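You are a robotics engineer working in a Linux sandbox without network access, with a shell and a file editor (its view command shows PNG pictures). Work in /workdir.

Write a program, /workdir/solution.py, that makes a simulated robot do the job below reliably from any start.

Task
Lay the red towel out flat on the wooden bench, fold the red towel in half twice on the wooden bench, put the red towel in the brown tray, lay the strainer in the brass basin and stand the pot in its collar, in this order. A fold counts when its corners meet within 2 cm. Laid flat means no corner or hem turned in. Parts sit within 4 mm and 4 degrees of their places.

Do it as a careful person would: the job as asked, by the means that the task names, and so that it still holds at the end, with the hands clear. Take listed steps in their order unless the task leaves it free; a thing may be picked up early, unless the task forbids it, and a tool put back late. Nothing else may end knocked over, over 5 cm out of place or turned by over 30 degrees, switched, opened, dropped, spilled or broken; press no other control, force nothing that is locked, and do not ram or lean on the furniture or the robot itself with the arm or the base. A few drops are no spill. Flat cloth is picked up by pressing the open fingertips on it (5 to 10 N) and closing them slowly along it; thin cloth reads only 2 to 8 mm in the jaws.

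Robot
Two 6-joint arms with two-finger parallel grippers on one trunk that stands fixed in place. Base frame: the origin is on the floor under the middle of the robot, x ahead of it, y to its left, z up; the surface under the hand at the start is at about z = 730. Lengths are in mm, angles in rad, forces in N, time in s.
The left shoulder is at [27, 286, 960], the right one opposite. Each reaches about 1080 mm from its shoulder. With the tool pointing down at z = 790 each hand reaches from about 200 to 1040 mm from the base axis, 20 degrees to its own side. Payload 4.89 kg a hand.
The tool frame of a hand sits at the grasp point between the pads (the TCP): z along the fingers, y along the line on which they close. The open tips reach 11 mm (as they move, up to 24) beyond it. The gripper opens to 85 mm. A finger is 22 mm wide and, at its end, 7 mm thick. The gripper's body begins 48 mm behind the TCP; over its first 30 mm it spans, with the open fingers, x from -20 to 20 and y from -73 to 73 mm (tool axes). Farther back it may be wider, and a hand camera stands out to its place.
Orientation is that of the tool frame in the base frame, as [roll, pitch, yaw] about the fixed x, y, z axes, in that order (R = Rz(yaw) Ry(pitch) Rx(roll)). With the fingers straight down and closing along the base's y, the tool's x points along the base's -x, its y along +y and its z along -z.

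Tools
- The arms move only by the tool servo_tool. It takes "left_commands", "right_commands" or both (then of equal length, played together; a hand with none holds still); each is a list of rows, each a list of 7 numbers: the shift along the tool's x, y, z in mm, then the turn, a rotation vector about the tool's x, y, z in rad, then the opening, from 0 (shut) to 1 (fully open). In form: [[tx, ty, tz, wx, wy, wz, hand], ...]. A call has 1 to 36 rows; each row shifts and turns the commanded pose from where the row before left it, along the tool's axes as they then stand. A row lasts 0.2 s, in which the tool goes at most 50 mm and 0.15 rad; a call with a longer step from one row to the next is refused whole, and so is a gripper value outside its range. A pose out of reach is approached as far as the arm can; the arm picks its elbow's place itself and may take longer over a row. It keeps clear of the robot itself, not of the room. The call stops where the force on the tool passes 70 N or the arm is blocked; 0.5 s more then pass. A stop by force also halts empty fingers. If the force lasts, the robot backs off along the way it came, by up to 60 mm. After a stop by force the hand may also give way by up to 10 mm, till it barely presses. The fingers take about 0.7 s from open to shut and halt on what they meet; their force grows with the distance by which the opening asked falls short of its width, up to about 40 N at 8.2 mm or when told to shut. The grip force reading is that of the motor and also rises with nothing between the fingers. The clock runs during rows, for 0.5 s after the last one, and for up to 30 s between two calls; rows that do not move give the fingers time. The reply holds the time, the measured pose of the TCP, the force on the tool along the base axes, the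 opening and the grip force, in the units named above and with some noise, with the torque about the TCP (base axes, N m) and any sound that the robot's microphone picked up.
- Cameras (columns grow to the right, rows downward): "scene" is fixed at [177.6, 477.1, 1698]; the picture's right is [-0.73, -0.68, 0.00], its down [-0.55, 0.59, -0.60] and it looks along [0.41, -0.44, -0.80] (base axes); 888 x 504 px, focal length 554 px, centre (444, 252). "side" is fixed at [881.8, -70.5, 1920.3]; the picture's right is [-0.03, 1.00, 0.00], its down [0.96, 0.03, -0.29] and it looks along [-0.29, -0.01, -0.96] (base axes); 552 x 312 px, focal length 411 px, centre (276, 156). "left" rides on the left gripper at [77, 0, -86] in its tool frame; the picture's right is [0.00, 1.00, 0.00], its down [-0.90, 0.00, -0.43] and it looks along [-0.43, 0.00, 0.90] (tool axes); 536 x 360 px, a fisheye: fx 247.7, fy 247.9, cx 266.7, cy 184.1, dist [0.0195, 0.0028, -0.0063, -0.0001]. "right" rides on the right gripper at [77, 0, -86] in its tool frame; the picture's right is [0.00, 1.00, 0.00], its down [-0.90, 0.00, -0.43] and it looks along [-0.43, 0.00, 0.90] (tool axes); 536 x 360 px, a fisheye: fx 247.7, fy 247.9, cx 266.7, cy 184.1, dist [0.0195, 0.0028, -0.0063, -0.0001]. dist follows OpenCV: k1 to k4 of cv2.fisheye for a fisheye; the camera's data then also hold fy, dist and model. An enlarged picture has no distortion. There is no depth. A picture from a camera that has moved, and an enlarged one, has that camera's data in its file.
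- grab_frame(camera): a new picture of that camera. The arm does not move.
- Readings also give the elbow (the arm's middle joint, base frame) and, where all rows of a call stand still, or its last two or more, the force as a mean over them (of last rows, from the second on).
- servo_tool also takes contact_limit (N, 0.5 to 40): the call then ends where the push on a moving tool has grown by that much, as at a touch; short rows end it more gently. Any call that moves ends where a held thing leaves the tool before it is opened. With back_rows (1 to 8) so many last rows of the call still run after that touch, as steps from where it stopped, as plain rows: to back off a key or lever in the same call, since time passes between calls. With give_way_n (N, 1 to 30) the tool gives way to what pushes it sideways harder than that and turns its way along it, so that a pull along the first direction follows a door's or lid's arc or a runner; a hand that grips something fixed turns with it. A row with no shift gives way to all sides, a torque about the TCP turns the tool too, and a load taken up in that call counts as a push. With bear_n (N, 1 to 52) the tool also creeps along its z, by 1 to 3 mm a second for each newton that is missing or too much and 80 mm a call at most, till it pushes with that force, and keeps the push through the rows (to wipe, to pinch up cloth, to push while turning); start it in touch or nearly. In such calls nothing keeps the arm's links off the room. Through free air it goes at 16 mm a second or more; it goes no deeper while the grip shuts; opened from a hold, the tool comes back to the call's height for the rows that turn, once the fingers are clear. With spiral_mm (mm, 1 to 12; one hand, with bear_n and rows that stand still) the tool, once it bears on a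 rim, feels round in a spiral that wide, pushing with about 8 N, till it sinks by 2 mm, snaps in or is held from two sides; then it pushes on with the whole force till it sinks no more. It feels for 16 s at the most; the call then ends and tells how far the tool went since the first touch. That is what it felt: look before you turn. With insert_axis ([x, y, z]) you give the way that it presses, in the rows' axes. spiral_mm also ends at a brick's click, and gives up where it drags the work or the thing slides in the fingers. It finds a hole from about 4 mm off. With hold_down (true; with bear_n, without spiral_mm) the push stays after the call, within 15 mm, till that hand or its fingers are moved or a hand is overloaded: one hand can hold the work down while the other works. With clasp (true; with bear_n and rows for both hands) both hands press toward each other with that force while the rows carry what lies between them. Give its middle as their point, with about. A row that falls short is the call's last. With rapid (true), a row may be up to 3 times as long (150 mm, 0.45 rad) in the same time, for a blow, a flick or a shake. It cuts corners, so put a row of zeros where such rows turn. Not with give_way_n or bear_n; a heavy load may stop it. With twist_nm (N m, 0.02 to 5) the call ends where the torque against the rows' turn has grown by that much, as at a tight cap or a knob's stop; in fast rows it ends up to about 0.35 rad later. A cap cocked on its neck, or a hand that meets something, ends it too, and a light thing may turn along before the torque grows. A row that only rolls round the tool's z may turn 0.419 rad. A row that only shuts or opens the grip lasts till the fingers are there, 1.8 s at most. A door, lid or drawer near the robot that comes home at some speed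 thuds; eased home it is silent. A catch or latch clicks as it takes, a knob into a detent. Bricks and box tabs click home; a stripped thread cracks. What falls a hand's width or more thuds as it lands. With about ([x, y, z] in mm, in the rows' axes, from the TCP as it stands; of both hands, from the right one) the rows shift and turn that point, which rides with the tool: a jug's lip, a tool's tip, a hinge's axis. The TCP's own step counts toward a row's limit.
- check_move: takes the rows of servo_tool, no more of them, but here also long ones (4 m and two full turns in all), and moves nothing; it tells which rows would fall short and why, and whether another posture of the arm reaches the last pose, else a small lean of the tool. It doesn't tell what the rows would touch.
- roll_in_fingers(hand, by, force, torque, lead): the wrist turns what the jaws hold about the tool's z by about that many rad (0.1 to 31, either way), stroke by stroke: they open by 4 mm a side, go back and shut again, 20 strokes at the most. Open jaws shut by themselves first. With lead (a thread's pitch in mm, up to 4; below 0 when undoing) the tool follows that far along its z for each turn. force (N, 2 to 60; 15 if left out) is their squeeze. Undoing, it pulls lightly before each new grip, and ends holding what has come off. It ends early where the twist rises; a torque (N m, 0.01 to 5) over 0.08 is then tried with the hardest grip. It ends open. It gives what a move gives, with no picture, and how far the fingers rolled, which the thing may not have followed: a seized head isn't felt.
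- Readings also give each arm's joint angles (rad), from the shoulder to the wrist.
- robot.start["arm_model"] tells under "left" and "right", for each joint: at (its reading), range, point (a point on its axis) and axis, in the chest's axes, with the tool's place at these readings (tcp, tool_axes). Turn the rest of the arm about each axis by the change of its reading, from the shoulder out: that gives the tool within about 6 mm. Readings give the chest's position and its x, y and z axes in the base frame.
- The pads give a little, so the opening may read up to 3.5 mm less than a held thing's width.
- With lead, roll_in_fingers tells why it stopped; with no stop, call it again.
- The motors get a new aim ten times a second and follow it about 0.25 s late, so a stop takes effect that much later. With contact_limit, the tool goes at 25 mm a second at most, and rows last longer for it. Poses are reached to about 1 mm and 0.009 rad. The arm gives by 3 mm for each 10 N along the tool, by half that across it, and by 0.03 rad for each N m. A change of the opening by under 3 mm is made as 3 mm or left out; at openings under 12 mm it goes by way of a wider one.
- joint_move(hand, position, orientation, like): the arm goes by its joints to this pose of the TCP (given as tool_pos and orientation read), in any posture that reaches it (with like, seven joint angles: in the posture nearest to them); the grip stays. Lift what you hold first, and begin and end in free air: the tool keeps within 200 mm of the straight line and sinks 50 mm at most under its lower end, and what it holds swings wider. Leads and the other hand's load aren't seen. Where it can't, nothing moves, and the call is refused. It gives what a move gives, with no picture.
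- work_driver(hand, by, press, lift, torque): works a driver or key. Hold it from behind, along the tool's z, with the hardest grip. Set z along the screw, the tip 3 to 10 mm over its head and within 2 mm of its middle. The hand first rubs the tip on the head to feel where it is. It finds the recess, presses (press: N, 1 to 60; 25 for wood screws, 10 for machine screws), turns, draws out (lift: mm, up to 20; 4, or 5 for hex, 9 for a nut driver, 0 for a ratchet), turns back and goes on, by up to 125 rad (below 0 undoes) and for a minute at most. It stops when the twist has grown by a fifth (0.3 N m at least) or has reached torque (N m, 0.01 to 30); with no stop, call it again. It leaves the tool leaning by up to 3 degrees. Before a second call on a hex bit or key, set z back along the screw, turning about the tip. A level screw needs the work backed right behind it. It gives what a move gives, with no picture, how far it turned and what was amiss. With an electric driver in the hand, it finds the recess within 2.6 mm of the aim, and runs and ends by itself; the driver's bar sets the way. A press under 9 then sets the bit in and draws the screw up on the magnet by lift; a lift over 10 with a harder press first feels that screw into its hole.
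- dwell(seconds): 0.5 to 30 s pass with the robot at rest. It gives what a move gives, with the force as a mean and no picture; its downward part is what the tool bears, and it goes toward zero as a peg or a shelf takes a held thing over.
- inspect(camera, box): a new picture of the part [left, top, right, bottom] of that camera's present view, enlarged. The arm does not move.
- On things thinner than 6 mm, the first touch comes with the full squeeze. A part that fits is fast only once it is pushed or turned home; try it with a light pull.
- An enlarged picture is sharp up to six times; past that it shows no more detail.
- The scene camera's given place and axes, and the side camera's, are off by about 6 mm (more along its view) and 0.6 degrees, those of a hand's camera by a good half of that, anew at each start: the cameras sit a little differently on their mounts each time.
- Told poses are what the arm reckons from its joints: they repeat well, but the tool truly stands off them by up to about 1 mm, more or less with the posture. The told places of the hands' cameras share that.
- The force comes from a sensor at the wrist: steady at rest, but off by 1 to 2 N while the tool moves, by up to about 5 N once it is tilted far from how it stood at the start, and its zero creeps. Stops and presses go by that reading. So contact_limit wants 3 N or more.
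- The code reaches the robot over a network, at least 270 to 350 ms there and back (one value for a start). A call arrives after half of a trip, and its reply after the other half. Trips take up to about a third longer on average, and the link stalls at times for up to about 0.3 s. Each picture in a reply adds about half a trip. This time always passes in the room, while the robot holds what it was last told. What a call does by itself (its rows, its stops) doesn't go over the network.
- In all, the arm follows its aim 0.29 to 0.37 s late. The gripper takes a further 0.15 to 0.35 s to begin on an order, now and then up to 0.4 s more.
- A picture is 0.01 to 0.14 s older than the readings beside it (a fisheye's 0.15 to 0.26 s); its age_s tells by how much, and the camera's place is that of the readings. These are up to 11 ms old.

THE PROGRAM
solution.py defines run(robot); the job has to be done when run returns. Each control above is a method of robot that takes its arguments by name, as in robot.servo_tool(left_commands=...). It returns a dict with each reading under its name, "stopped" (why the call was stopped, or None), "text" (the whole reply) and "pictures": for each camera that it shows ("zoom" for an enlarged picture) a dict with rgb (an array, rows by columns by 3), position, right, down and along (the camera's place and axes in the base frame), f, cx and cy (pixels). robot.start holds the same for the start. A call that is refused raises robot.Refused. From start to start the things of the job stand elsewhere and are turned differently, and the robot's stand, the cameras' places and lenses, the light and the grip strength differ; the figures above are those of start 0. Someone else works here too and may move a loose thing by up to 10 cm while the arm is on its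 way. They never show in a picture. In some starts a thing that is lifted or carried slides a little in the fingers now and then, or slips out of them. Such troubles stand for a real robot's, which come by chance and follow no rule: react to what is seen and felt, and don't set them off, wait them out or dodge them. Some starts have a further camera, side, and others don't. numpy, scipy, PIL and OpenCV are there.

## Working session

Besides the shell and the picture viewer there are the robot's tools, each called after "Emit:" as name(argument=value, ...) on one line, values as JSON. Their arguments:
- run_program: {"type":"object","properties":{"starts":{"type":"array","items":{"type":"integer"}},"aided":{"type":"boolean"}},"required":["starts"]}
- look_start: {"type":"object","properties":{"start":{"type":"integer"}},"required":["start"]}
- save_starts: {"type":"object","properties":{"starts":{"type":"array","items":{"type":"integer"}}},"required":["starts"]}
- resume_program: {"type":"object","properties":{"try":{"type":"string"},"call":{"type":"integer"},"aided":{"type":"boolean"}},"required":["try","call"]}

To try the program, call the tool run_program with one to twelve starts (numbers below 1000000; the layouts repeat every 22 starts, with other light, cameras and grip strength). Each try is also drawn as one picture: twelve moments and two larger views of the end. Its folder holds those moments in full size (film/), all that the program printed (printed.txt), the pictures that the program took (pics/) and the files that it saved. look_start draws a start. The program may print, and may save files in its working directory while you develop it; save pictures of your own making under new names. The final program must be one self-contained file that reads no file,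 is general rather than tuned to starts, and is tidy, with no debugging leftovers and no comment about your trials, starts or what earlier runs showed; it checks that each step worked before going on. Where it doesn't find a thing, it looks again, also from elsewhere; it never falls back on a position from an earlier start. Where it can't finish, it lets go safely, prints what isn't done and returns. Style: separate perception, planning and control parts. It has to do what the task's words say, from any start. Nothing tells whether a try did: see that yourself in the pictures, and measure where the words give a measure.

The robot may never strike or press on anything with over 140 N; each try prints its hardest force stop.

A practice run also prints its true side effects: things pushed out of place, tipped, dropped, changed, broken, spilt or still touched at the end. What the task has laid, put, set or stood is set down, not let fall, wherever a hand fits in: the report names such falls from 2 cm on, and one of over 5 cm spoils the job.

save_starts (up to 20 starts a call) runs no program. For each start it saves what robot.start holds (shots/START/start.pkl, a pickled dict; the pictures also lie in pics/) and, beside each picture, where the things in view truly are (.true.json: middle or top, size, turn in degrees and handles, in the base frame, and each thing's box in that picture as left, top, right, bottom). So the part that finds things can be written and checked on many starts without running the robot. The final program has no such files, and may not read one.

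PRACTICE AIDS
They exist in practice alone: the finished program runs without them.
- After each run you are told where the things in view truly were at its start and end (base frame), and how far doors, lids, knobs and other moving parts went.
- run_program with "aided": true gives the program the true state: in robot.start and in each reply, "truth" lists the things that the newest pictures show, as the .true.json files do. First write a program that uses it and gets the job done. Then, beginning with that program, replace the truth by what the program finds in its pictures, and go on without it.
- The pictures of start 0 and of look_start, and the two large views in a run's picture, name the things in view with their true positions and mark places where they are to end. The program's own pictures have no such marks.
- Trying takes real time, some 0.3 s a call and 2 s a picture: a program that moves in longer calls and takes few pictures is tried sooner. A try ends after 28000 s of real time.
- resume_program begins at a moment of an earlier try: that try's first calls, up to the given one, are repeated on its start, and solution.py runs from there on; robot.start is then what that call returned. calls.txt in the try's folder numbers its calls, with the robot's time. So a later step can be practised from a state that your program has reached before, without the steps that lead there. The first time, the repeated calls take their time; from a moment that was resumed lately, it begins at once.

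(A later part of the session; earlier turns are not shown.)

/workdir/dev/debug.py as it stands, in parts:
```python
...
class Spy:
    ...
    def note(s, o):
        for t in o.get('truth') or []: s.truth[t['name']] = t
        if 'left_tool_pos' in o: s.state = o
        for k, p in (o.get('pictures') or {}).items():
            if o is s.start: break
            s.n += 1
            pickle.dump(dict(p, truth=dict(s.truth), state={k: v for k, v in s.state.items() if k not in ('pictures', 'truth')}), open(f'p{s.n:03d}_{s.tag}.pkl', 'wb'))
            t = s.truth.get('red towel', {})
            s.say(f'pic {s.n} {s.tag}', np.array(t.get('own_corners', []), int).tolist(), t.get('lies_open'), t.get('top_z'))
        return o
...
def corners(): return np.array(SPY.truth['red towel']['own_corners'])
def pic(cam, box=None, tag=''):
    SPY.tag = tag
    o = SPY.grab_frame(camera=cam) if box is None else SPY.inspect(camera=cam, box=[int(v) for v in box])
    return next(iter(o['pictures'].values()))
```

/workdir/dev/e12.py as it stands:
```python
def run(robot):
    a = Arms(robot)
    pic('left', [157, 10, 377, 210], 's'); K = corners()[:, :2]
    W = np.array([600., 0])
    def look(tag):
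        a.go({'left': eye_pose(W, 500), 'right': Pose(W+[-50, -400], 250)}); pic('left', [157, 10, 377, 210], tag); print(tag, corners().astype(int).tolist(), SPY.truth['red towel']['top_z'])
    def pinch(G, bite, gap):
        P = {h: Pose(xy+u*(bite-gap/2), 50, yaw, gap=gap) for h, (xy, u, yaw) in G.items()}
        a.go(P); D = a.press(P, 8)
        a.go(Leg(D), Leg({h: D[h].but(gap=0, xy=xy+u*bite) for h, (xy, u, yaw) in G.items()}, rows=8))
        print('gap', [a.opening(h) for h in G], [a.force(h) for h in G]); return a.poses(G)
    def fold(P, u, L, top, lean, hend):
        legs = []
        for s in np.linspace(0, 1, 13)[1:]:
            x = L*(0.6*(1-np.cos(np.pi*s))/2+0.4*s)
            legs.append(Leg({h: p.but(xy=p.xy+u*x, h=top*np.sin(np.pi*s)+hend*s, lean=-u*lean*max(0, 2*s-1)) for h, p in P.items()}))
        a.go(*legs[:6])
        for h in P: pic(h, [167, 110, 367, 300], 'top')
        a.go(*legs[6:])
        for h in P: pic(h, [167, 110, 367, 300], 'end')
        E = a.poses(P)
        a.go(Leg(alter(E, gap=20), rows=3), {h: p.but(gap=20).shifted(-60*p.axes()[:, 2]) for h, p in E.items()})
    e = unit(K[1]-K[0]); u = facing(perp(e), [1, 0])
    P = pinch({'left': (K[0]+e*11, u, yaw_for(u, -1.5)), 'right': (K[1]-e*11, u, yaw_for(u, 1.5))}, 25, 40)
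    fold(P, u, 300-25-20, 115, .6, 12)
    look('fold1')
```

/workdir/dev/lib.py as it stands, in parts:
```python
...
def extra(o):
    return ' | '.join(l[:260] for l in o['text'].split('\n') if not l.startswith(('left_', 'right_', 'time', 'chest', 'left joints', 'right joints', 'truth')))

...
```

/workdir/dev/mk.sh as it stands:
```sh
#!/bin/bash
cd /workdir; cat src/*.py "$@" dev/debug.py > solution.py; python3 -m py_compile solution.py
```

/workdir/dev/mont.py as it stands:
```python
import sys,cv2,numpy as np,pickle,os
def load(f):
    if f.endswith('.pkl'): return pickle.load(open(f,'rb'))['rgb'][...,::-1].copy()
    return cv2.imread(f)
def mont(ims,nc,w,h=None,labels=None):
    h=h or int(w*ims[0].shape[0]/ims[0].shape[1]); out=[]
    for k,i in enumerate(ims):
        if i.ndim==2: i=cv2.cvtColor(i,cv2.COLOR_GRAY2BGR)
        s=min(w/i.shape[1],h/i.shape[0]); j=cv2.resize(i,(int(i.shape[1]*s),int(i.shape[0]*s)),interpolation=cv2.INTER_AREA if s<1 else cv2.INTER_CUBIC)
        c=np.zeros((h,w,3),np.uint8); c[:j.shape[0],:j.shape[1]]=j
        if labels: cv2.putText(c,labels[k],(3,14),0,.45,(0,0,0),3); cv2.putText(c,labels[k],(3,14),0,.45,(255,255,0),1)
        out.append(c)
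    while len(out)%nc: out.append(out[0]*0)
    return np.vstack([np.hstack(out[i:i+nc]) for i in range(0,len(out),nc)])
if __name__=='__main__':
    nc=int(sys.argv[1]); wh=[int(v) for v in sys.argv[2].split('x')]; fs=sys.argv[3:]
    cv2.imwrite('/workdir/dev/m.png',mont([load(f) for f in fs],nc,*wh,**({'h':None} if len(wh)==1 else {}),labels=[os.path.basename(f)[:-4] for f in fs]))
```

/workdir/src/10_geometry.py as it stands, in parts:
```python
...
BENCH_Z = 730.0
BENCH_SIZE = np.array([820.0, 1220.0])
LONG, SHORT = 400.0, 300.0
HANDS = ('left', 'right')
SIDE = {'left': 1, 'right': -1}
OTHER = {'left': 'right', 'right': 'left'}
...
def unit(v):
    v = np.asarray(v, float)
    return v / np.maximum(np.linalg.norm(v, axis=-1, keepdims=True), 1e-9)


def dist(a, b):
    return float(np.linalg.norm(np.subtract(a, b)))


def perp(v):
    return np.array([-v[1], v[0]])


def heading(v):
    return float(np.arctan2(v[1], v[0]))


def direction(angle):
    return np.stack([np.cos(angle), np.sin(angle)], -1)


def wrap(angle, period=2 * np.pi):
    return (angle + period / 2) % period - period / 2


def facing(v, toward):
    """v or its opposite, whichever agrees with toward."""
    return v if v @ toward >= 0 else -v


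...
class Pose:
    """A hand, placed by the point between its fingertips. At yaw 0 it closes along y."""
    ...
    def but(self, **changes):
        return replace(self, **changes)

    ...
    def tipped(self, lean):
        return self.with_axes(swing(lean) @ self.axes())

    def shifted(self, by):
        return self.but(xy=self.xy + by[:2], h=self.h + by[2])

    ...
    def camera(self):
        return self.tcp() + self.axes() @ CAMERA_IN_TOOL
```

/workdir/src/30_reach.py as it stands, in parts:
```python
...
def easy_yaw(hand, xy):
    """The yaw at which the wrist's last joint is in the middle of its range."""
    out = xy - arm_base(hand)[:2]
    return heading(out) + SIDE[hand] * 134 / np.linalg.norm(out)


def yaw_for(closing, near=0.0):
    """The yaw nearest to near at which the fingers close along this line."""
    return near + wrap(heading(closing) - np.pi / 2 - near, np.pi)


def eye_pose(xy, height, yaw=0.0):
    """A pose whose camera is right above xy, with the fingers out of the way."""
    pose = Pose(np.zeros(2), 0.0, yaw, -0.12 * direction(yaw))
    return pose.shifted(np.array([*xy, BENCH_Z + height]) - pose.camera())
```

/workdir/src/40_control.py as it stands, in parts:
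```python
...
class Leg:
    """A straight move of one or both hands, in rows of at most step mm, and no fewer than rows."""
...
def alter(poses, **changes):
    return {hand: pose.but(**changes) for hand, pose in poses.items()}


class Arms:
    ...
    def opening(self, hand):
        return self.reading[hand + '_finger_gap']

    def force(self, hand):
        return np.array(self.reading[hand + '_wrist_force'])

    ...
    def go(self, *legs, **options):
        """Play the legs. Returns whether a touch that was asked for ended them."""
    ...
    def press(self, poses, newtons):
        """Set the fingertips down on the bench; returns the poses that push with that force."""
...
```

View /workdir/dev/m.png

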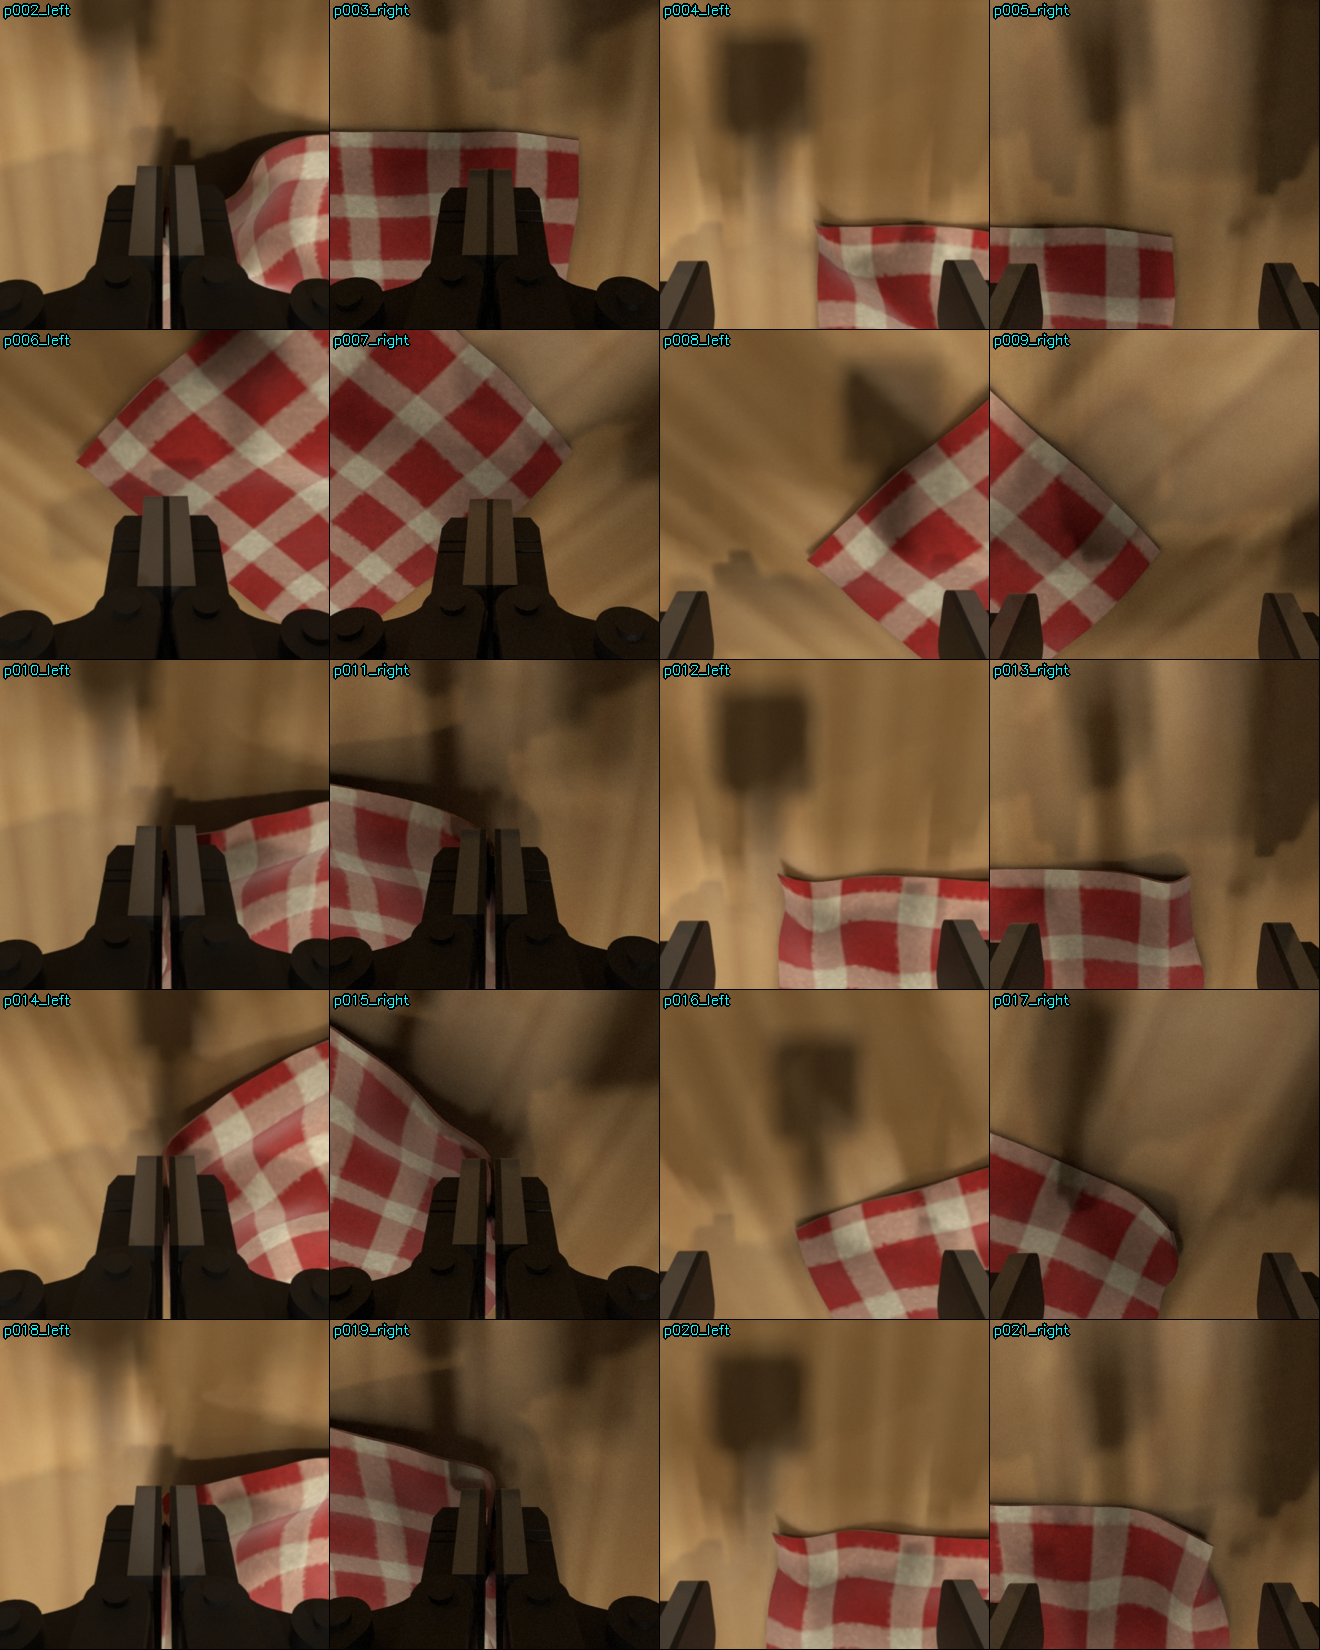

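```bash
cd /workdir && python3 - <<'E'
s=open('dev/e12.py').read()
i=s.index("    e = unit(K[1]-K[0])")
s=s[:i]+'''    e = unit(K[1]-K[0]); u = facing(perp(e), [1, 0])
    P = pinch({'left': (K[0]+e*4, u, yaw_for(u, -1.5)), 'right': (K[1]-e*4, u, yaw_for(u, 1.5))}, 27, 42)
    fold(P, u, 300-27-12, 105, .6, 12)
    look('fold1')
    K = corners()[:, :2]; e = unit(K[1]-K[0]); u = facing(perp(e), [1, 0])
    P = pinch({'left': (K[0]-u*72, e, yaw_for(e, 0))}, 40, 60)
    fold(P, e, 400-40-15, 140, .6, 18)
    look('fold2')
    a.go({'left': eye_pose(W+[-130, -100], 230).tipped((.7, 0))}); pic('left', [147, 30, 387, 220], 'side')
'''
open('dev/e12.py','w').write(s)
E
dev/mk.sh dev/e12.py
```

```text
(no output)
```

Emit:
resume_program(try="008_start1", call=74, aided=true)

```text
start 1: the program ran to its end; ended at 238 s after 25 calls; force stops 0; side effects: none; picture: runs/017_start1/film.png
truly, at the start (base frame, mm): red towel middle [614.0, 176.0, 750.0], its own corners [[720.0, 119.0, 731.0], [576.0, 183.0, 731.0], [566.0, 117.0, 733.0], [693.0, 232.0, 731.0]], 21% lying open; wooden bench top [728.0, -270.0, 730.0], turned 90.0 degrees; towel tray top [455.0, -458.0, 735.0], turned -96.0 degrees; brass basin middle [698.0, -500.0, 755.0], turned -78.0 degrees; brass strainer middle [824.0, -709.0, 744.0], turned -58.0 degrees; brass water pot middle [838.0, -556.0, 783.0], turned -78.0 degrees; brown tray middle [455.0, -458.0, 741.0], turned -96.0 degrees
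truly, at the end (base frame, mm): red towel middle [688.0, -110.0, 737.0], its own corners [[765.0, -216.0, 743.0], [765.0, -206.0, 733.0], [720.0, -153.0, 731.0], [700.0, -140.0, 742.0]], 27% lying open; wooden bench top [728.0, -270.0, 730.0], turned 90.0 degrees; towel tray top [455.0, -458.0, 735.0], turned -96.0 degrees; brass basin middle [698.0, -500.0, 755.0], turned -78.0 degrees; brass strainer middle [824.0, -709.0, 744.0], turned -58.0 degrees; brass water pot middle [838.0, -556.0, 783.0], turned -78.0 degrees; brown tray middle [455.0, -458.0, 741.0], turned -96.0 degrees; reed mat middle [763.0, -572.0, 732.0], turned -78.0 degrees
gap [5.3, 2.1] [array([-2.2, -0.3,  7.9]), array([-1.5,  1.1,  6. ])]
fold1 [[773, 205, 732], [760, -203, 742], [721, -152, 731], [699, 159, 731]] 752.0
gap [3.2] [array([0.8, 2.9, 9.3])]
fold2 [[765, -216, 743], [765, -206, 733], [720, -153, 731], [700, -140, 742]] 768.0
```

```bash
cd /workdir && d=$(ls -d runs/* | tail -1); python3 dev/mont.py 3 480x480 $(ls $d/p*.pkl | tail -n +2)
```

```text
(no output)
```

View /workdir/dev/m.png

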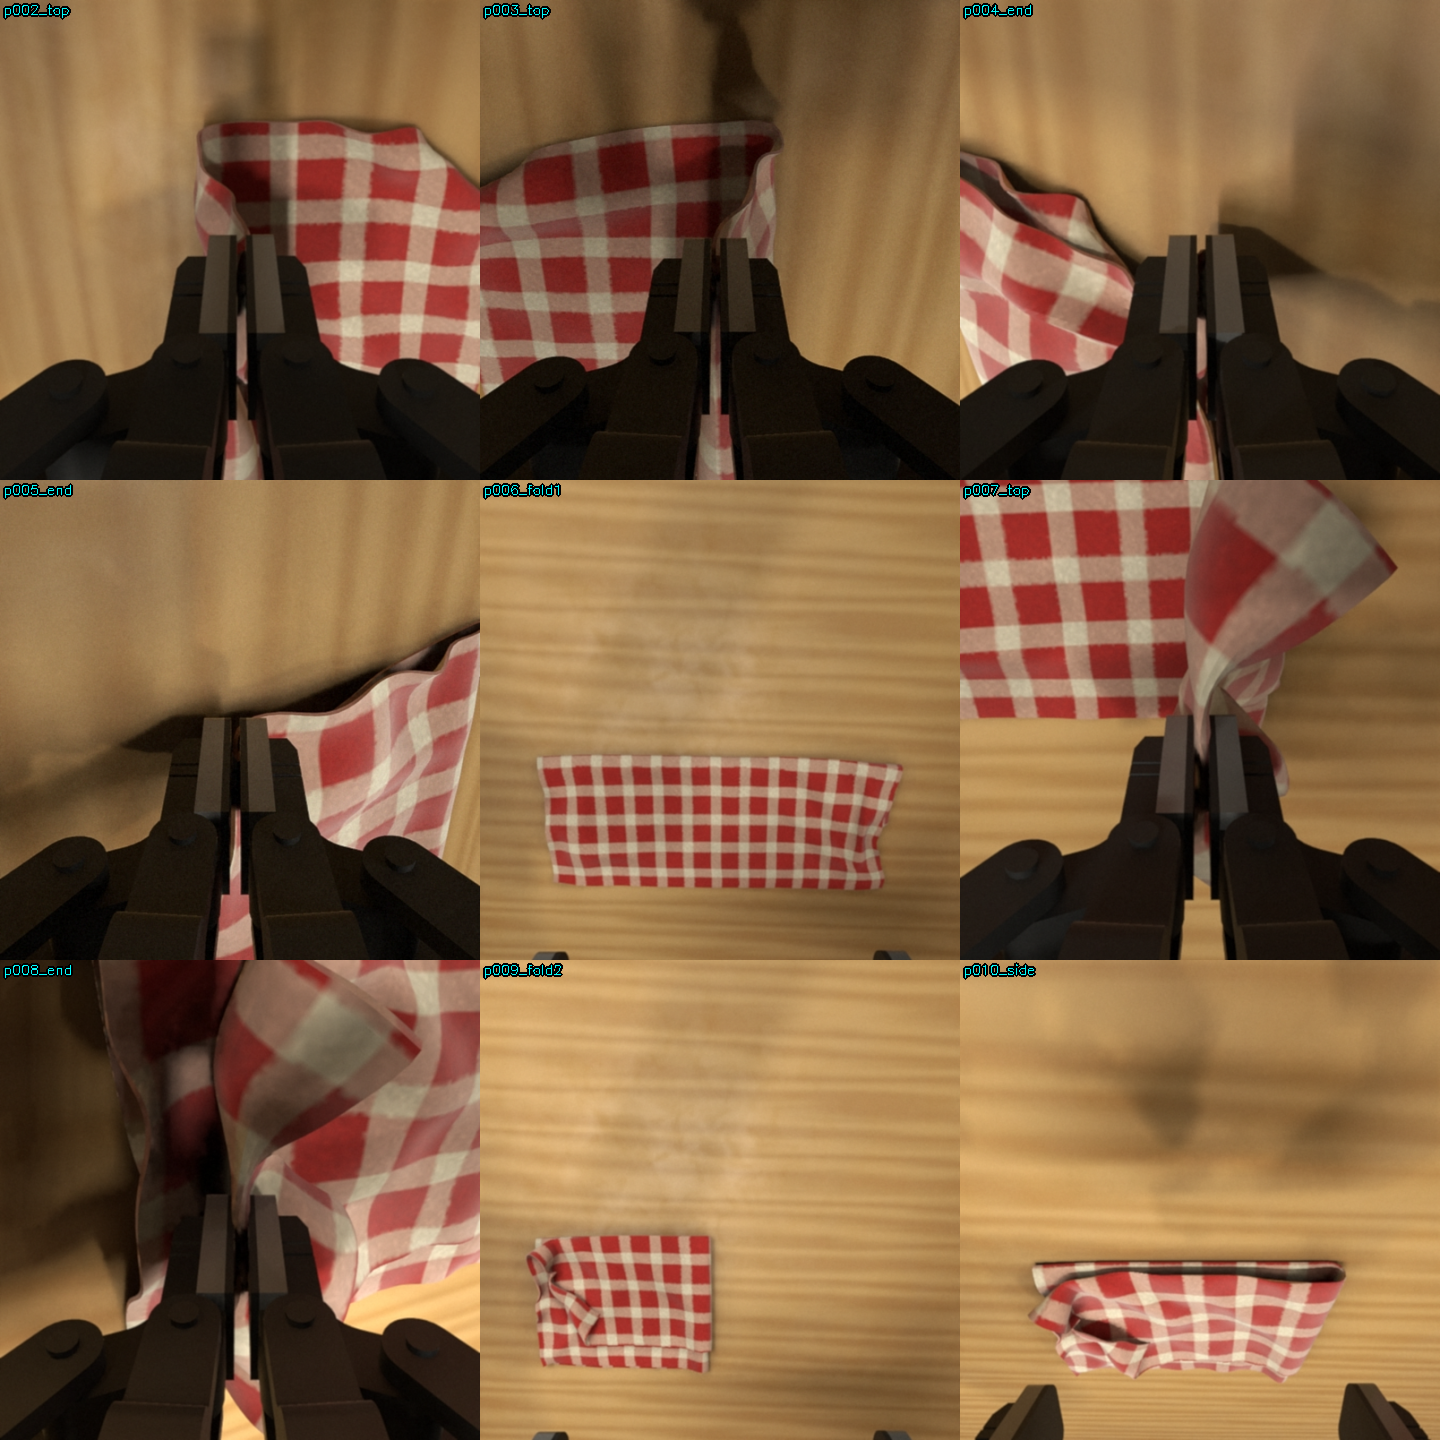

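```bash
cd /workdir && cat > src/20_maps.py <<'E'
# ---------------------------------------------------------------------------
# Perception: pictures and maps
# ---------------------------------------------------------------------------

def project(picture, points):
    """Column and row of base-frame points in a picture."""
    ray = np.asarray(points, float) - picture['position']
    x, y, z = (ray @ picture[axis] for axis in ('right', 'down', 'along'))
    if picture.get('model') == 'fisheye':
        radius = np.hypot(x, y) + 1e-9
        angle = np.arctan2(radius, z)
        scale = angle * np.polyval([*picture['dist'][::-1], 1], np.minimum(angle, 1.5) ** 2) / radius
    else:
        scale = 1 / np.maximum(z, 1e-3)
    return np.stack([picture['cx'] + picture['f'] * scale * x,
                     picture['cy'] + picture.get('fy', picture['f']) * scale * y], -1)


def at_height(xy, h):
    xy = np.asarray(xy, float)
    return np.concatenate([xy, np.full_like(xy[..., :1], BENCH_Z + h)], -1)


def colour_layers(rgb, blur=1.0):
    """Brightness, redness and yellowness as logarithms, so that the light only shifts them."""
    log = np.log(cv2.GaussianBlur(rgb.astype(np.float32), (0, 0), blur) + 4)
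    return log[..., 1], log[..., 0] - log[..., 1], log[..., 1] - log[..., 2]


class Map:
    """A picture redrawn as a level plane at height h: rows run along x, columns along y."""

    def __init__(self, picture, low, high, res=1.0, h=2.0):
        self.low, self.res = np.array(low, float), res
        self.xy = np.stack(np.meshgrid(*(np.arange(a, b, res) for a, b in zip(low, high)), indexing='ij'), -1)
        pixel = project(picture, at_height(self.xy, h)).astype(np.float32)
        self.seen = np.all((pixel > 0) & (pixel < np.array(picture['rgb'].shape[1::-1]) - 1), -1)
        self.rgb = cv2.remap(picture['rgb'], pixel, None, cv2.INTER_LINEAR, borderMode=cv2.BORDER_REPLICATE)
        self.light, self.red, self.yellow = colour_layers(self.rgb)

    def place(self, cell):
        return self.low + np.asarray(cell, float) * self.res

    def sample(self, layer, xy):
        cell = np.moveaxis((np.asarray(xy) - self.low) / self.res, -1, 0)
        return ndimage.map_coordinates(layer, cell, order=1, mode='nearest')

    def morph(self, mask, operation, radius):
        size = 2 * int(round(radius / self.res)) + 1
        disc = cv2.getStructuringElement(cv2.MORPH_ELLIPSE, (size, size))
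        return cv2.morphologyEx(mask.astype(np.uint8), operation, disc) > 0

    def wood(self):
        """Brightness, redness and yellowness of the bench top, which fills most of the map."""
        bare = self.seen & (self.yellow > np.percentile(self.yellow[self.seen], 75) - 0.1)
        return [np.median(layer[bare]) for layer in (self.light, self.red, self.yellow)]


E
cat > src/22_towel.py <<'E'
# ---------------------------------------------------------------------------
# Perception: the towel
# ---------------------------------------------------------------------------

def towel_mask(view):
    """The red checks and the pale stripes round them, or None where there are none."""
    light, red, yellow = view.wood()
    checks = view.morph(view.seen & (view.red > red + 0.42) & (view.yellow < yellow - 0.17), cv2.MORPH_OPEN, 2)
    stripes = view.morph(checks, cv2.MORPH_CLOSE, 12) & ~checks
    if checks.sum() * view.res ** 2 < 1000 or not stripes.any():
        return None
    pale = view.yellow < yellow + 0.6 * (np.median(view.yellow[stripes]) - yellow)
    lit = view.light + view.red > light + red - 1.2
    mask = checks | (pale & lit & view.seen & view.morph(checks, cv2.MORPH_DILATE, 24))
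    mask = view.morph(view.morph(mask, cv2.MORPH_OPEN, 1), cv2.MORPH_CLOSE, 2)
    labels, count = ndimage.label(view.morph(ndimage.binary_fill_holes(mask), cv2.MORPH_OPEN, 2))
    return labels == 1 + np.argmax(ndimage.sum(checks, labels, range(1, count + 1)))


@dataclass
class Tip:
    """A point of the outline that juts out. hems: how well each of its sides follows the weave."""
    index: int
    xy: np.ndarray
    sides: np.ndarray
    hems: np.ndarray

    @property
    def inward(self):
        return unit(self.sides.sum(0))

    @property
    def angle(self):
        return float(np.arccos(np.clip(self.sides[0] @ self.sides[1], -1, 1)))

    @property
    def cornerness(self):
        return float(self.hems.mean() * np.exp(-((self.angle - np.pi / 2) / 0.45) ** 2))


class Towel:
    """The towel as seen from above. The outline has a point for each mm."""

    def __init__(self, view, mask):
        self.view, self.mask = view, mask
        self.share = mask.sum() * view.res ** 2 / (LONG * SHORT)
        self.middle = view.xy[mask].mean(0)
        self.whole = not (mask & ~ndimage.binary_erosion(view.seen, iterations=3)).any()
        rings = cv2.findContours(mask.astype(np.uint8), cv2.RETR_EXTERNAL, cv2.CHAIN_APPROX_NONE)[0]
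        ring = ndimage.gaussian_filter1d(view.place(max(rings, key=len)[:, 0, ::-1]), 1.5, axis=0, mode='wrap')
        ring = np.vstack([ring, ring[:1]])
        run = np.r_[0, np.cumsum(np.linalg.norm(np.diff(ring, axis=0), axis=1))]
        self.outline = np.stack([np.interp(np.arange(0, run[-1]), run, axis) for axis in ring.T], 1)
        along_x, along_y = np.gradient(view.red)
        slope = (along_x + 1j * along_y) * view.morph(mask, cv2.MORPH_ERODE, 3)
        self.contrast = np.abs(slope) ** 2
        self.weave = self.contrast * np.exp(4j * np.angle(slope))
        self.tips = self.find_tips()

    def follows_weave(self, points, way):
        """1 where the checks at these points run along way or across it, -1 where on the bias."""
        weave = self.view.sample(self.weave, points).sum() / (self.view.sample(self.contrast, points).sum() + 1e-9)
        return float((weave * np.exp(-4j * heading(way))).real)

    def find_tips(self):
        ring = self.outline @ [1, 1j]
        bend = np.mean([np.angle((np.roll(ring, -k) - ring) * np.conj(ring - np.roll(ring, k))) for k in (12, 28)], 0)
        tips = []
        for index in np.flatnonzero((bend == ndimage.maximum_filter1d(bend, 41, mode='wrap')) & (bend > 0.5)):
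            sides, hems = [], []
            for sign in (-1, 1):
                points = self.outline[(index + sign * np.arange(5, 40)) % len(ring)]
                way = unit(points[-8:].mean(0) - points[:8].mean(0))
                sides.append(way)
                hems.append(self.follows_weave(points[:, None] + np.outer(np.arange(4, 18), sign * perp(way)), way))
            tips.append(Tip(index, self.outline[index], np.array(sides), np.array(hems)))
        return tips


def find_towel(picture, bench, res=1.0):
    view = Map(picture, bench.low + 3, bench.high - 3, res)
    mask = towel_mask(view) if view.seen.any() else None
    return None if mask is None else Towel(view, mask)


E
cat > src/21_bench.py <<'E'
@dataclass
class Bench:
    low: np.ndarray
    high: np.ndarray


E
cat > src/42_eyes.py <<'E'
class Eyes:
    """The hand cameras. mount holds how far each sits off its told place: a shift, then a turn."""

    def __init__(self, robot, arms):
        self.robot, self.arms = robot, arms
        self.mount = {hand: np.zeros(6) for hand in HANDS}

    def frame(self, hand):
        return remounted(self.robot.grab_frame(camera=hand)['pictures'][hand], self.mount[hand])

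    def close_up(self, hand, points):
        """An enlarged picture that takes in these points."""
        pose, lens = self.arms.pose(hand), self.robot.start['pictures'][hand]
        right, down, along = np.array([[0, 1, 0], [-0.9, 0, -0.43], [-0.43, 0, 0.9]]) @ pose.axes().T
        pixels = project(dict(lens, position=pose.camera(), right=right, down=down, along=along), points)
        size = np.array(lens['rgb'].shape[1::-1])
        low = np.clip(pixels.min(0), [60, 0], size - [120, 60])
        high = np.clip(pixels.max(0), low + 60, size - [60, 0])
        reply = self.robot.inspect(camera=hand, box=[int(v) for v in (*low, *high)])
        return remounted(reply['pictures']['zoom'], self.mount[hand])


E
python3 - <<'E'
s=open('/workdir/src/20_maps.py').read()
s=s.replace('''def at_height(''','''def remounted(picture, mount):
    """The picture with its camera shifted and turned, both in the camera's own axes."""
    axes = np.array([picture['right'], picture['down'], picture['along']]).T
    right, down, along = (axes @ Rotation.from_rotvec(mount[3:]).as_matrix()).T
    return dict(picture, position=picture['position'] + axes @ mount[:3], right=right, down=down, along=along)


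def circle(xy, radius, h=0.0, count=16):
    return at_height(xy + radius * direction(np.linspace(0, 2 * np.pi, count, endpoint=False)), h)


def at_height(''')
open('/workdir/src/20_maps.py','w').write(s)
E
cat > dev/e15.py <<'E'
@dataclass
class Grip:
    xy: np.ndarray
    inward: np.ndarray
    bite: float = 32.0
    yaw: float = 0.0
    def open(self): 
        gap = self.bite + 20
        return Pose(self.xy + self.inward*(self.bite-gap/2), 80, self.yaw, gap=gap)
    def shut(self): return Pose(self.xy + self.inward*self.bite, 0, self.yaw, gap=0)

def run(robot):
    a = Arms(robot); eyes = Eyes(robot, a); T = SPY.truth
    bx, by, _ = T['wooden bench']['top']; bench = Bench([bx, by]-BENCH_SIZE/2, [bx, by]+BENCH_SIZE/2)
    W = np.array([max(bench.low[0]+210, 560), np.clip(0, by+200, by+340)])
    park = {h: Pose(W+[-60, SIDE[h]*470], 250) for h in HANDS}
    def look(tag, c=W, yaw=0):
        SPY.tag = tag
        a.go({'left': eye_pose(c, 500, yaw), 'right': park['right']})
        return find_towel(eyes.close_up('left', circle(c, 300)), bench)
    def pinch(G):
        P = {h: g.open() for h, g in G.items()}
        a.go({h: p.but(h=130) for h, p in P.items()}); D = a.press(P, 8)
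        a.go(D, Leg({h: g.shut().but(h=D[h].h) for h, g in G.items()}, rows=8), {h: g.shut().but(h=30) for h, g in G.items()})
        print('gap', [a.opening(h) for h in G])
    def release(E):
        return Leg(alter(E, gap=24), rows=3), {h: p.but(gap=24).shifted(-70*p.axes()[:, 2]) for h, p in E.items()}
    def kite(tip):
        g = Grip(tip.xy, tip.inward, yaw=yaw_for(tip.inward)); pinch({'left': g})
        top = Pose(W+[0, -300], 520, 0, (0, -1.0), 0); end = Pose(W+[0, 245], 12, 0, (0, -.6), 0)
        a.go({'left': g.shut().but(h=120)}, {'left': top}, Leg({'left': top}, rows=2), Leg({'left': top.but(xy=W+[0, -200], h=440)}, step=30), Leg({'left': end}, step=35), *release({'left': end}))
    def spread(p, q):
        if p.xy[1] < q.xy[1]: p, q = q, p
        G = {'left': p, 'right': q}; hang = {}; end = {}
        turn = wrap(np.pi/2 - heading(p.xy-q.xy))
        for h, g in G.items():
            e = unit(G[OTHER[h]].xy - g.xy); n = facing(perp(e), g.inward)
            twist = wrap(heading(n)-heading(g.inward)); phi = np.clip(np.arcsin(g.inward @ e), 0, 1.0)
            g.yaw = yaw_for(g.inward, easy_yaw(h, g.xy)-(turn+twist)/2); yaw = g.yaw+turn+twist
            hang[h] = Pose(W, 0, yaw, (0, -SIDE[h]*min(phi, .8)), 0)
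            end[h] = Pose(W, 0, yaw-SIDE[h]*phi, .6*direction(-SIDE[h]*phi), 0)
        pinch(G)
        both = lambda P, x, h, w: {k: P[k].but(xy=W+[x, SIDE[k]*w/2], h=h) for k in HANDS}
        w = max(dist(p.shut().xy, q.shut().xy)-10, 200)
        a.go({h: g.shut().but(h=90) for h, g in G.items()}, both(hang, 60, 340, w))
        a.go(Leg(both(hang, 60, 340, 520), step=4), contact_limit=4)
        w = dist(a.pose('left').xy, a.pose('right').xy); print('span', round(w), [a.opening(h) for h in HANDS], a.force('left')); w -= 8
        L = np.clip(120000/(w+15), 240, 400); x0 = -L/2
        E = both(end, x0, 10, w)
        a.go(both(hang, x0+L+90, L+35, w), Leg(both(hang, x0+L+10, L-15, w), step=25), Leg(both(end, x0+25, 22, w), step=30), Leg(E, step=20), *release(E))
    c = np.array(T['red towel']['centre'][:2]) if 'red towel' in T else np.array([bx-100, by+430])
    t1, t2 = look('cal', c, -np.pi/2), look('cal', c, np.pi/2)
    off = (t2.middle-t1.middle)/2; R = a.pose('left').axes() @ np.array([[0, 1, 0], [-0.9, 0, -0.43], [-0.43, 0, 0.9]]).T
    eyes.mount['left'][:3] = R.T @ [*-off, 0]; print('off', off.round(1)); SPY.truth['mount'] = eyes.mount
    t = look('heap', c)
    kite(max(t.tips, key=lambda k: dist(k.xy, t.middle)+150*max(0, k.cornerness-.15)))
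    t = look('kite')
    ends = lambda: max(combinations(t.tips, 2), key=lambda pq: dist(pq[0].xy, pq[1].xy))
    if dist(*[k.xy for k in ends()]) < 440:
        kite(min(ends(), key=lambda k: k.xy[1])); t = look('kite')
    spread(*[Grip(k.xy, k.inward) for k in ends()])
    t = look('tri')
E
cat > dev/show.py <<'E'
import sys,glob,os,pickle
for f in sorted(glob.glob('/workdir/src/*.py')): exec(open(f).read())
sys.path.insert(0,'/workdir/dev')
from mont import mont
def load(f):
    p=pickle.load(open(f,'rb')); T=p['truth']; b=np.array(T['wooden bench']['top'][:2])
    if 'mount' in T: p=remounted(p,T['mount']['left'])
    return p,T,Bench(b-BENCH_SIZE/2,b+BENCH_SIZE/2)
def draw(f, half=270, extra=None):
    p,T,bench=load(f); t=find_towel(p,bench)
    im=t.view.rgb[...,::-1].copy(); px=lambda q: tuple(int(round(v)) for v in (np.array(q[:2])-t.view.low)[::-1])
    cv2.polylines(im,[np.round((t.outline-t.view.low)[:,::-1]).astype(np.int32)],True,(255,255,0),1)
    tw=T.get('red towel',{})
    for i,k in enumerate(tw.get('own_corners',[])): cv2.circle(im,px(k),7,(255,0,0) if i%2 else (255,0,255),2)
    for k in t.tips:
        cv2.circle(im,px(k.xy),3,(0,255,0),-1); cv2.putText(im,f'{k.hems[0]*10:.0f},{k.hems[1]*10:.0f}'.replace('-0','0'),px(k.xy-k.inward*22+[6,-16]),0,.6,(0,0,0),2)
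    if extra: extra(im,px,t,bench)
    c=px((t.outline.min(0)+t.outline.max(0))/2)
    return cv2.getRectSubPix(im,(2*half,int(1.7*half)),c), f"{f.split('/')[-2][4:]} {os.path.basename(f)[1:-4]} a{t.share*100:.0f} o{tw.get('lies_open')} z{tw.get('top_z',730)-730:.0f}"
if __name__=='__main__':
    r=[draw(f) for f in sys.argv[3:]]
    cv2.imwrite('/workdir/dev/m.png',mont([x[0] for x in r],int(sys.argv[1]),int(sys.argv[2]),labels=[x[1] for x in r]))
E
dev/mk.sh dev/e15.py
```

```text
(no output)
```

Emit:
run_program(starts=[0,2,3,4,7,10,17,5], aided=true)

```text
start 0: the program ran to its end; ended at 91 s after 28 calls; force stops 0; side effects: none; picture: runs/018_start0/film.png
truly, at the start (base frame, mm): red towel middle [654.0, 333.0, 752.0], its own corners [[706.0, 233.0, 731.0], [629.0, 354.0, 731.0], [566.0, 313.0, 731.0], [742.0, 354.0, 731.0]], 20% lying open; wooden bench top [728.0, -120.0, 730.0], turned 90.0 degrees; towel tray top [451.0, -402.0, 735.0], turned -88.0 degrees; brass basin middle [680.0, -301.0, 755.0], turned -90.0 degrees; brass strainer middle [707.0, -528.0, 744.0], turned 36.0 degrees; brass water pot middle [827.0, -356.0, 783.0], turned 158.0 degrees; brown tray middle [451.0, -402.0, 741.0], turned -88.0 degrees; camera rig leaflet middle [467.0, -1044.0, 1213.0], turned -90.0 degrees
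truly, at the end (base frame, mm): red towel middle [489.0, 91.0, 735.0], its own corners [[619.0, -9.0, 740.0], [423.0, 325.0, 749.0], [652.0, 167.0, 731.0], [412.0, -137.0, 731.0]], 55% lying open; wooden bench top [728.0, -120.0, 730.0], turned 90.0 degrees; towel tray top [451.0, -402.0, 735.0], turned -88.0 degrees; brass basin middle [680.0, -301.0, 755.0], turned -90.0 degrees; brass strainer middle [707.0, -528.0, 744.0], turned 36.0 degrees; brass water pot middle [827.0, -356.0, 783.0], turned 158.0 degrees; brown tray middle [451.0, -402.0, 741.0], turned -88.0 degrees; reed mat middle [728.0, -385.0, 732.0], turned -90.0 degrees
off [-1.2  0.1]
gap [2.5]
gap [2.5]
gap [2.0, 1.7]
span 488 [1.7, 1.7] [ 2.4 -3.5  0.5]

start 2: the program ran to its end; ended at 74 s after 21 calls; force stops 0; side effects: none; picture: runs/018_start2/film.png
truly, at the start (base frame, mm): red towel middle [581.0, 140.0, 752.0], its own corners [[664.0, 48.0, 731.0], [549.0, 151.0, 733.0], [505.0, 90.0, 731.0], [643.0, 190.0, 731.0]], 20% lying open; wooden bench top [678.0, -270.0, 730.0], turned 90.0 degrees; towel tray top [416.0, -580.0, 735.0], turned -85.0 degrees; brass basin middle [656.0, -464.0, 755.0], turned -90.0 degrees; brass strainer middle [655.0, -636.0, 744.0], turned -90.0 degrees; brass water pot middle [812.0, -636.0, 783.0], turned -158.0 degrees; brown tray middle [416.0, -580.0, 741.0], turned -85.0 degrees
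truly, at the end (base frame, mm): red towel middle [466.0, 27.0, 738.0], its own corners [[471.0, 256.0, 732.0], [601.0, -37.0, 735.0], [436.0, -231.0, 731.0], [600.0, 108.0, 731.0]], 48% lying open; wooden bench top [678.0, -270.0, 730.0], turned 90.0 degrees; towel tray top [416.0, -580.0, 735.0], turned -85.0 degrees; brass basin middle [656.0, -464.0, 755.0], turned -90.0 degrees; brass strainer middle [655.0, -636.0, 744.0], turned -90.0 degrees; brass water pot middle [812.0, -636.0, 783.0], turned -158.0 degrees; brown tray middle [416.0, -580.0, 741.0], turned -85.0 degrees; reed mat middle [705.0, -548.0, 732.0], turned -90.0 degrees
off [ 3.4 -0.3]
gap [2.7]
gap [3.3, 2.1]
span 506 [2.7, 2.1] [ 2.  -4.1 -3.1]

start 3: the program ran to its end; ended at 94 s after 28 calls; force stops 0; side effects: none; picture: runs/018_start3/film.png
truly, at the start (base frame, mm): red towel middle [548.0, 148.0, 754.0], its own corners [[661.0, 100.0, 731.0], [511.0, 152.0, 732.0], [493.0, 77.0, 731.0], [599.0, 225.0, 731.0]], 20% lying open; wooden bench top [678.0, -270.0, 730.0], turned 90.0 degrees; towel tray top [410.0, -521.0, 735.0], turned -92.0 degrees; brass basin middle [643.0, -453.0, 755.0], turned -80.0 degrees; brass strainer middle [672.0, -623.0, 744.0], turned -80.0 degrees; brass water pot middle [804.0, -517.0, 783.0], turned -36.0 degrees; brown tray middle [410.0, -521.0, 741.0], turned -92.0 degrees
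truly, at the end (base frame, mm): red towel middle [477.0, -32.0, 733.0], its own corners [[473.0, -231.0, 746.0], [628.0, 30.0, 731.0], [402.0, 215.0, 731.0], [631.0, -73.0, 732.0]], 57% lying open; wooden bench top [678.0, -270.0, 730.0], turned 90.0 degrees; towel tray top [410.0, -521.0, 735.0], turned -92.0 degrees; brass basin middle [643.0, -453.0, 755.0], turned -80.0 degrees; brass strainer middle [672.0, -623.0, 744.0], turned -80.0 degrees; brass water pot middle [804.0, -517.0, 783.0], turned -36.0 degrees; brown tray middle [410.0, -521.0, 741.0], turned -92.0 degrees; reed mat middle [705.0, -527.0, 732.0], turned -80.0 degrees
off [1.3 3. ]
gap [2.4]
gap [1.5]
gap [2.0, 2.4]
span 483 [1.5, 2.4] [-1.  -1.2  0.1]

start 4: the program ran to its end; ended at 73 s after 21 calls; force stops 0; side effects: none; picture: runs/018_start4/film.png
truly, at the start (base frame, mm): red towel middle [759.0, 406.0, 752.0], its own corners [[857.0, 356.0, 731.0], [729.0, 414.0, 731.0], [708.0, 335.0, 731.0], [822.0, 490.0, 731.0]], 21% lying open; wooden bench top [828.0, -20.0, 730.0], turned 90.0 degrees; towel tray top [549.0, -268.0, 735.0], turned -92.0 degrees; brass basin middle [783.0, -236.0, 755.0], turned -86.0 degrees; brass strainer middle [791.0, -408.0, 744.0], turned -86.0 degrees; brass water pot middle [932.0, -419.0, 783.0], turned -165.0 degrees; brown tray middle [549.0, -268.0, 741.0], turned -92.0 degrees; reed mat middle [836.0, -317.0, 732.0], turned -86.0 degrees
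truly, at the end (base frame, mm): red towel middle [548.0, 199.0, 734.0], its own corners [[507.0, 445.0, 760.0], [712.0, 117.0, 736.0], [474.0, -47.0, 742.0], [658.0, 270.0, 731.0]], 56% lying open; wooden bench top [828.0, -20.0, 730.0], turned 90.0 degrees; towel tray top [549.0, -268.0, 735.0], turned -92.0 degrees; brass basin middle [783.0, -236.0, 755.0], turned -86.0 degrees; brass strainer middle [791.0, -408.0, 744.0], turned -86.0 degrees; brass water pot middle [932.0, -419.0, 783.0], turned -165.0 degrees; brown tray middle [549.0, -268.0, 741.0], turned -92.0 degrees; reed mat middle [836.0, -317.0, 732.0], turned -86.0 degrees
off [-5.2  2.9]
gap [2.9]
gap [3.1, 2.4]
span 511 [2.9, 2.4] [-0.7 -3.4 -2.1]

start 7: the program ran to its end; ended at 70 s after 21 calls; force stops 0; side effects: none; picture: runs/018_start7/film.png
truly, at the start (base frame, mm): red towel middle [537.0, 93.0, 750.0], its own corners [[608.0, -2.0, 731.0], [509.0, 106.0, 731.0], [470.0, 49.0, 731.0], [627.0, 148.0, 731.0]], 23% lying open; wooden bench top [628.0, -370.0, 730.0], turned 90.0 degrees; towel tray top [343.0, -623.0, 735.0], turned -91.0 degrees; brass basin middle [590.0, -547.0, 755.0], turned -86.0 degrees; brass strainer middle [601.0, -719.0, 744.0], turned -86.0 degrees; brass water pot middle [723.0, -694.0, 783.0], turned -177.0 degrees; brown tray middle [343.0, -623.0, 741.0], turned -91.0 degrees; reed mat middle [645.0, -627.0, 732.0], turned -86.0 degrees
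truly, at the end (base frame, mm): red towel middle [480.0, -18.0, 733.0], its own corners [[419.0, 242.0, 744.0], [637.0, -95.0, 737.0], [412.0, -275.0, 731.0], [599.0, 50.0, 731.0]], 58% lying open; wooden bench top [628.0, -370.0, 730.0], turned 90.0 degrees; towel tray top [343.0, -623.0, 735.0], turned -91.0 degrees; brass basin middle [590.0, -547.0, 755.0], turned -86.0 degrees; brass strainer middle [601.0, -719.0, 744.0], turned -86.0 degrees; brass water pot middle [723.0, -694.0, 783.0], turned -177.0 degrees; reed mat middle [645.0, -627.0, 732.0], turned -86.0 degrees; brown tray middle [343.0, -623.0, 741.0], turned -91.0 degrees
off [-4.7  2. ]
gap [2.0]
gap [1.5, 2.4]
span 512 [1.5, 2.4] [ 3.  -1.9 -0.9]

start 10: the program ran to its end; ended at 72 s after 21 calls; force stops 0; side effects: none; picture: runs/018_start10/film.png
truly, at the start (base frame, mm): red towel middle [560.0, 224.0, 750.0], its own corners [[678.0, 197.0, 731.0], [531.0, 227.0, 731.0], [512.0, 123.0, 731.0], [642.0, 304.0, 731.0]], 23% lying open; wooden bench top [678.0, -170.0, 730.0], turned 90.0 degrees; towel tray top [404.0, -455.0, 735.0], turned -88.0 degrees; brass basin middle [641.0, -263.0, 754.0], turned -62.0 degrees; brass strainer middle [698.0, -571.0, 744.0], turned 106.0 degrees; brass water pot middle [798.0, -407.0, 783.0], turned 74.0 degrees; brown tray middle [404.0, -455.0, 741.0], turned -88.0 degrees; reed mat middle [678.0, -435.0, 732.0], turned -90.0 degrees
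truly, at the end (base frame, mm): red towel middle [482.0, 11.0, 734.0], its own corners [[405.0, 263.0, 747.0], [588.0, -99.0, 734.0], [440.0, -232.0, 731.0], [648.0, 116.0, 731.0]], 57% lying open; wooden bench top [678.0, -170.0, 730.0], turned 90.0 degrees; towel tray top [404.0, -455.0, 735.0], turned -88.0 degrees; brass basin middle [641.0, -263.0, 754.0], turned -62.0 degrees; brass strainer middle [698.0, -571.0, 744.0], turned 106.0 degrees; brass water pot middle [798.0, -407.0, 783.0], turned 74.0 degrees; brown tray middle [404.0, -455.0, 741.0], turned -88.0 degrees; reed mat middle [678.0, -435.0, 732.0], turned -90.0 degrees
off [ 3.6 -4.9]
gap [2.4]
gap [1.6, 2.4]
span 484 [1.6, 2.4] [ 0.3 -2.6 -1.5]

start 17: the program ran to its end; ended at 99 s after 28 calls; force stops 0; side effects: none; picture: runs/018_start17/film.png
truly, at the start (base frame, mm): red towel middle [575.0, 161.0, 752.0], its own corners [[683.0, 120.0, 731.0], [543.0, 159.0, 731.0], [535.0, 87.0, 732.0], [632.0, 246.0, 731.0]], 21% lying open; wooden bench top [728.0, -270.0, 730.0], turned 90.0 degrees; towel tray top [453.0, -531.0, 735.0], turned -88.0 degrees; brass basin middle [701.0, -401.0, 755.0], turned -178.0 degrees; brass strainer middle [707.0, -705.0, 744.0], turned 91.0 degrees; brass water pot middle [872.0, -617.0, 781.0], turned 106.0 degrees; brown tray middle [453.0, -531.0, 741.0], turned -88.0 degrees; reed mat middle [733.0, -535.0, 732.0], turned -89.0 degrees
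truly, at the end (base frame, mm): red towel middle [461.0, 38.0, 737.0], its own corners [[452.0, -63.0, 734.0], [460.0, 275.0, 733.0], [673.0, 72.0, 731.0], [400.0, -163.0, 731.0]], 61% lying open; wooden bench top [728.0, -270.0, 730.0], turned 90.0 degrees; towel tray top [453.0, -531.0, 735.0], turned -88.0 degrees; brass basin middle [701.0, -401.0, 755.0], turned -178.0 degrees; brass strainer middle [707.0, -705.0, 744.0], turned 91.0 degrees; brass water pot middle [872.0, -617.0, 781.0], turned 106.0 degrees; brown tray middle [453.0, -531.0, 741.0], turned -88.0 degrees; reed mat middle [733.0, -535.0, 732.0], turned -89.0 degrees
off [ 1.6 -2. ]
gap [2.5]
gap [2.0]
gap [2.8, 2.5]
span 450 [2.8, 2.0] [ 0.8 -2.2 -0.2]

start 5: the program ran to its end; ended at 71 s after 21 calls; force stops 0; side effects: none; picture: runs/018_start5/film.png
truly, at the start (base frame, mm): red towel middle [515.0, 289.0, 749.0], its own corners [[575.0, 185.0, 731.0], [491.0, 306.0, 733.0], [421.0, 238.0, 731.0], [623.0, 323.0, 731.0]], 22% lying open; wooden bench top [628.0, -170.0, 730.0], turned 90.0 degrees; towel tray top [355.0, -435.0, 735.0], turned -87.0 degrees; brass basin middle [586.0, -349.0, 755.0], turned -90.0 degrees; brass strainer middle [646.0, -577.0, 744.0], turned 117.0 degrees; brass water pot middle [743.0, -405.0, 783.0], turned 146.0 degrees; reed mat middle [634.0, -433.0, 732.0], turned -90.0 degrees; brown tray middle [355.0, -435.0, 741.0], turned -87.0 degrees
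truly, at the end (base frame, mm): red towel middle [473.0, 50.0, 734.0], its own corners [[425.0, 216.0, 753.0], [587.0, -83.0, 736.0], [436.0, -193.0, 735.0], [588.0, 169.0, 731.0]], 51% lying open; wooden bench top [628.0, -170.0, 730.0], turned 90.0 degrees; towel tray top [355.0, -435.0, 735.0], turned -87.0 degrees; brass basin middle [586.0, -349.0, 755.0], turned -90.0 degrees; brass strainer middle [646.0, -577.0, 744.0], turned 117.0 degrees; brass water pot middle [743.0, -405.0, 783.0], turned 146.0 degrees; reed mat middle [634.0, -433.0, 732.0], turned -90.0 degrees; brown tray middle [355.0, -435.0, 741.0], turned -87.0 degrees
off [ 5.5 -1.2]
gap [2.0]
gap [2.9, 2.3]
span 456 [2.9, 2.9] [-0.1 -2.4 -0.8]
```

```bash
cd /workdir; python3 dev/show.py 6 330 $(ls runs/018_*/p*.pkl | grep -v cal)
```

```text
(no output)
```

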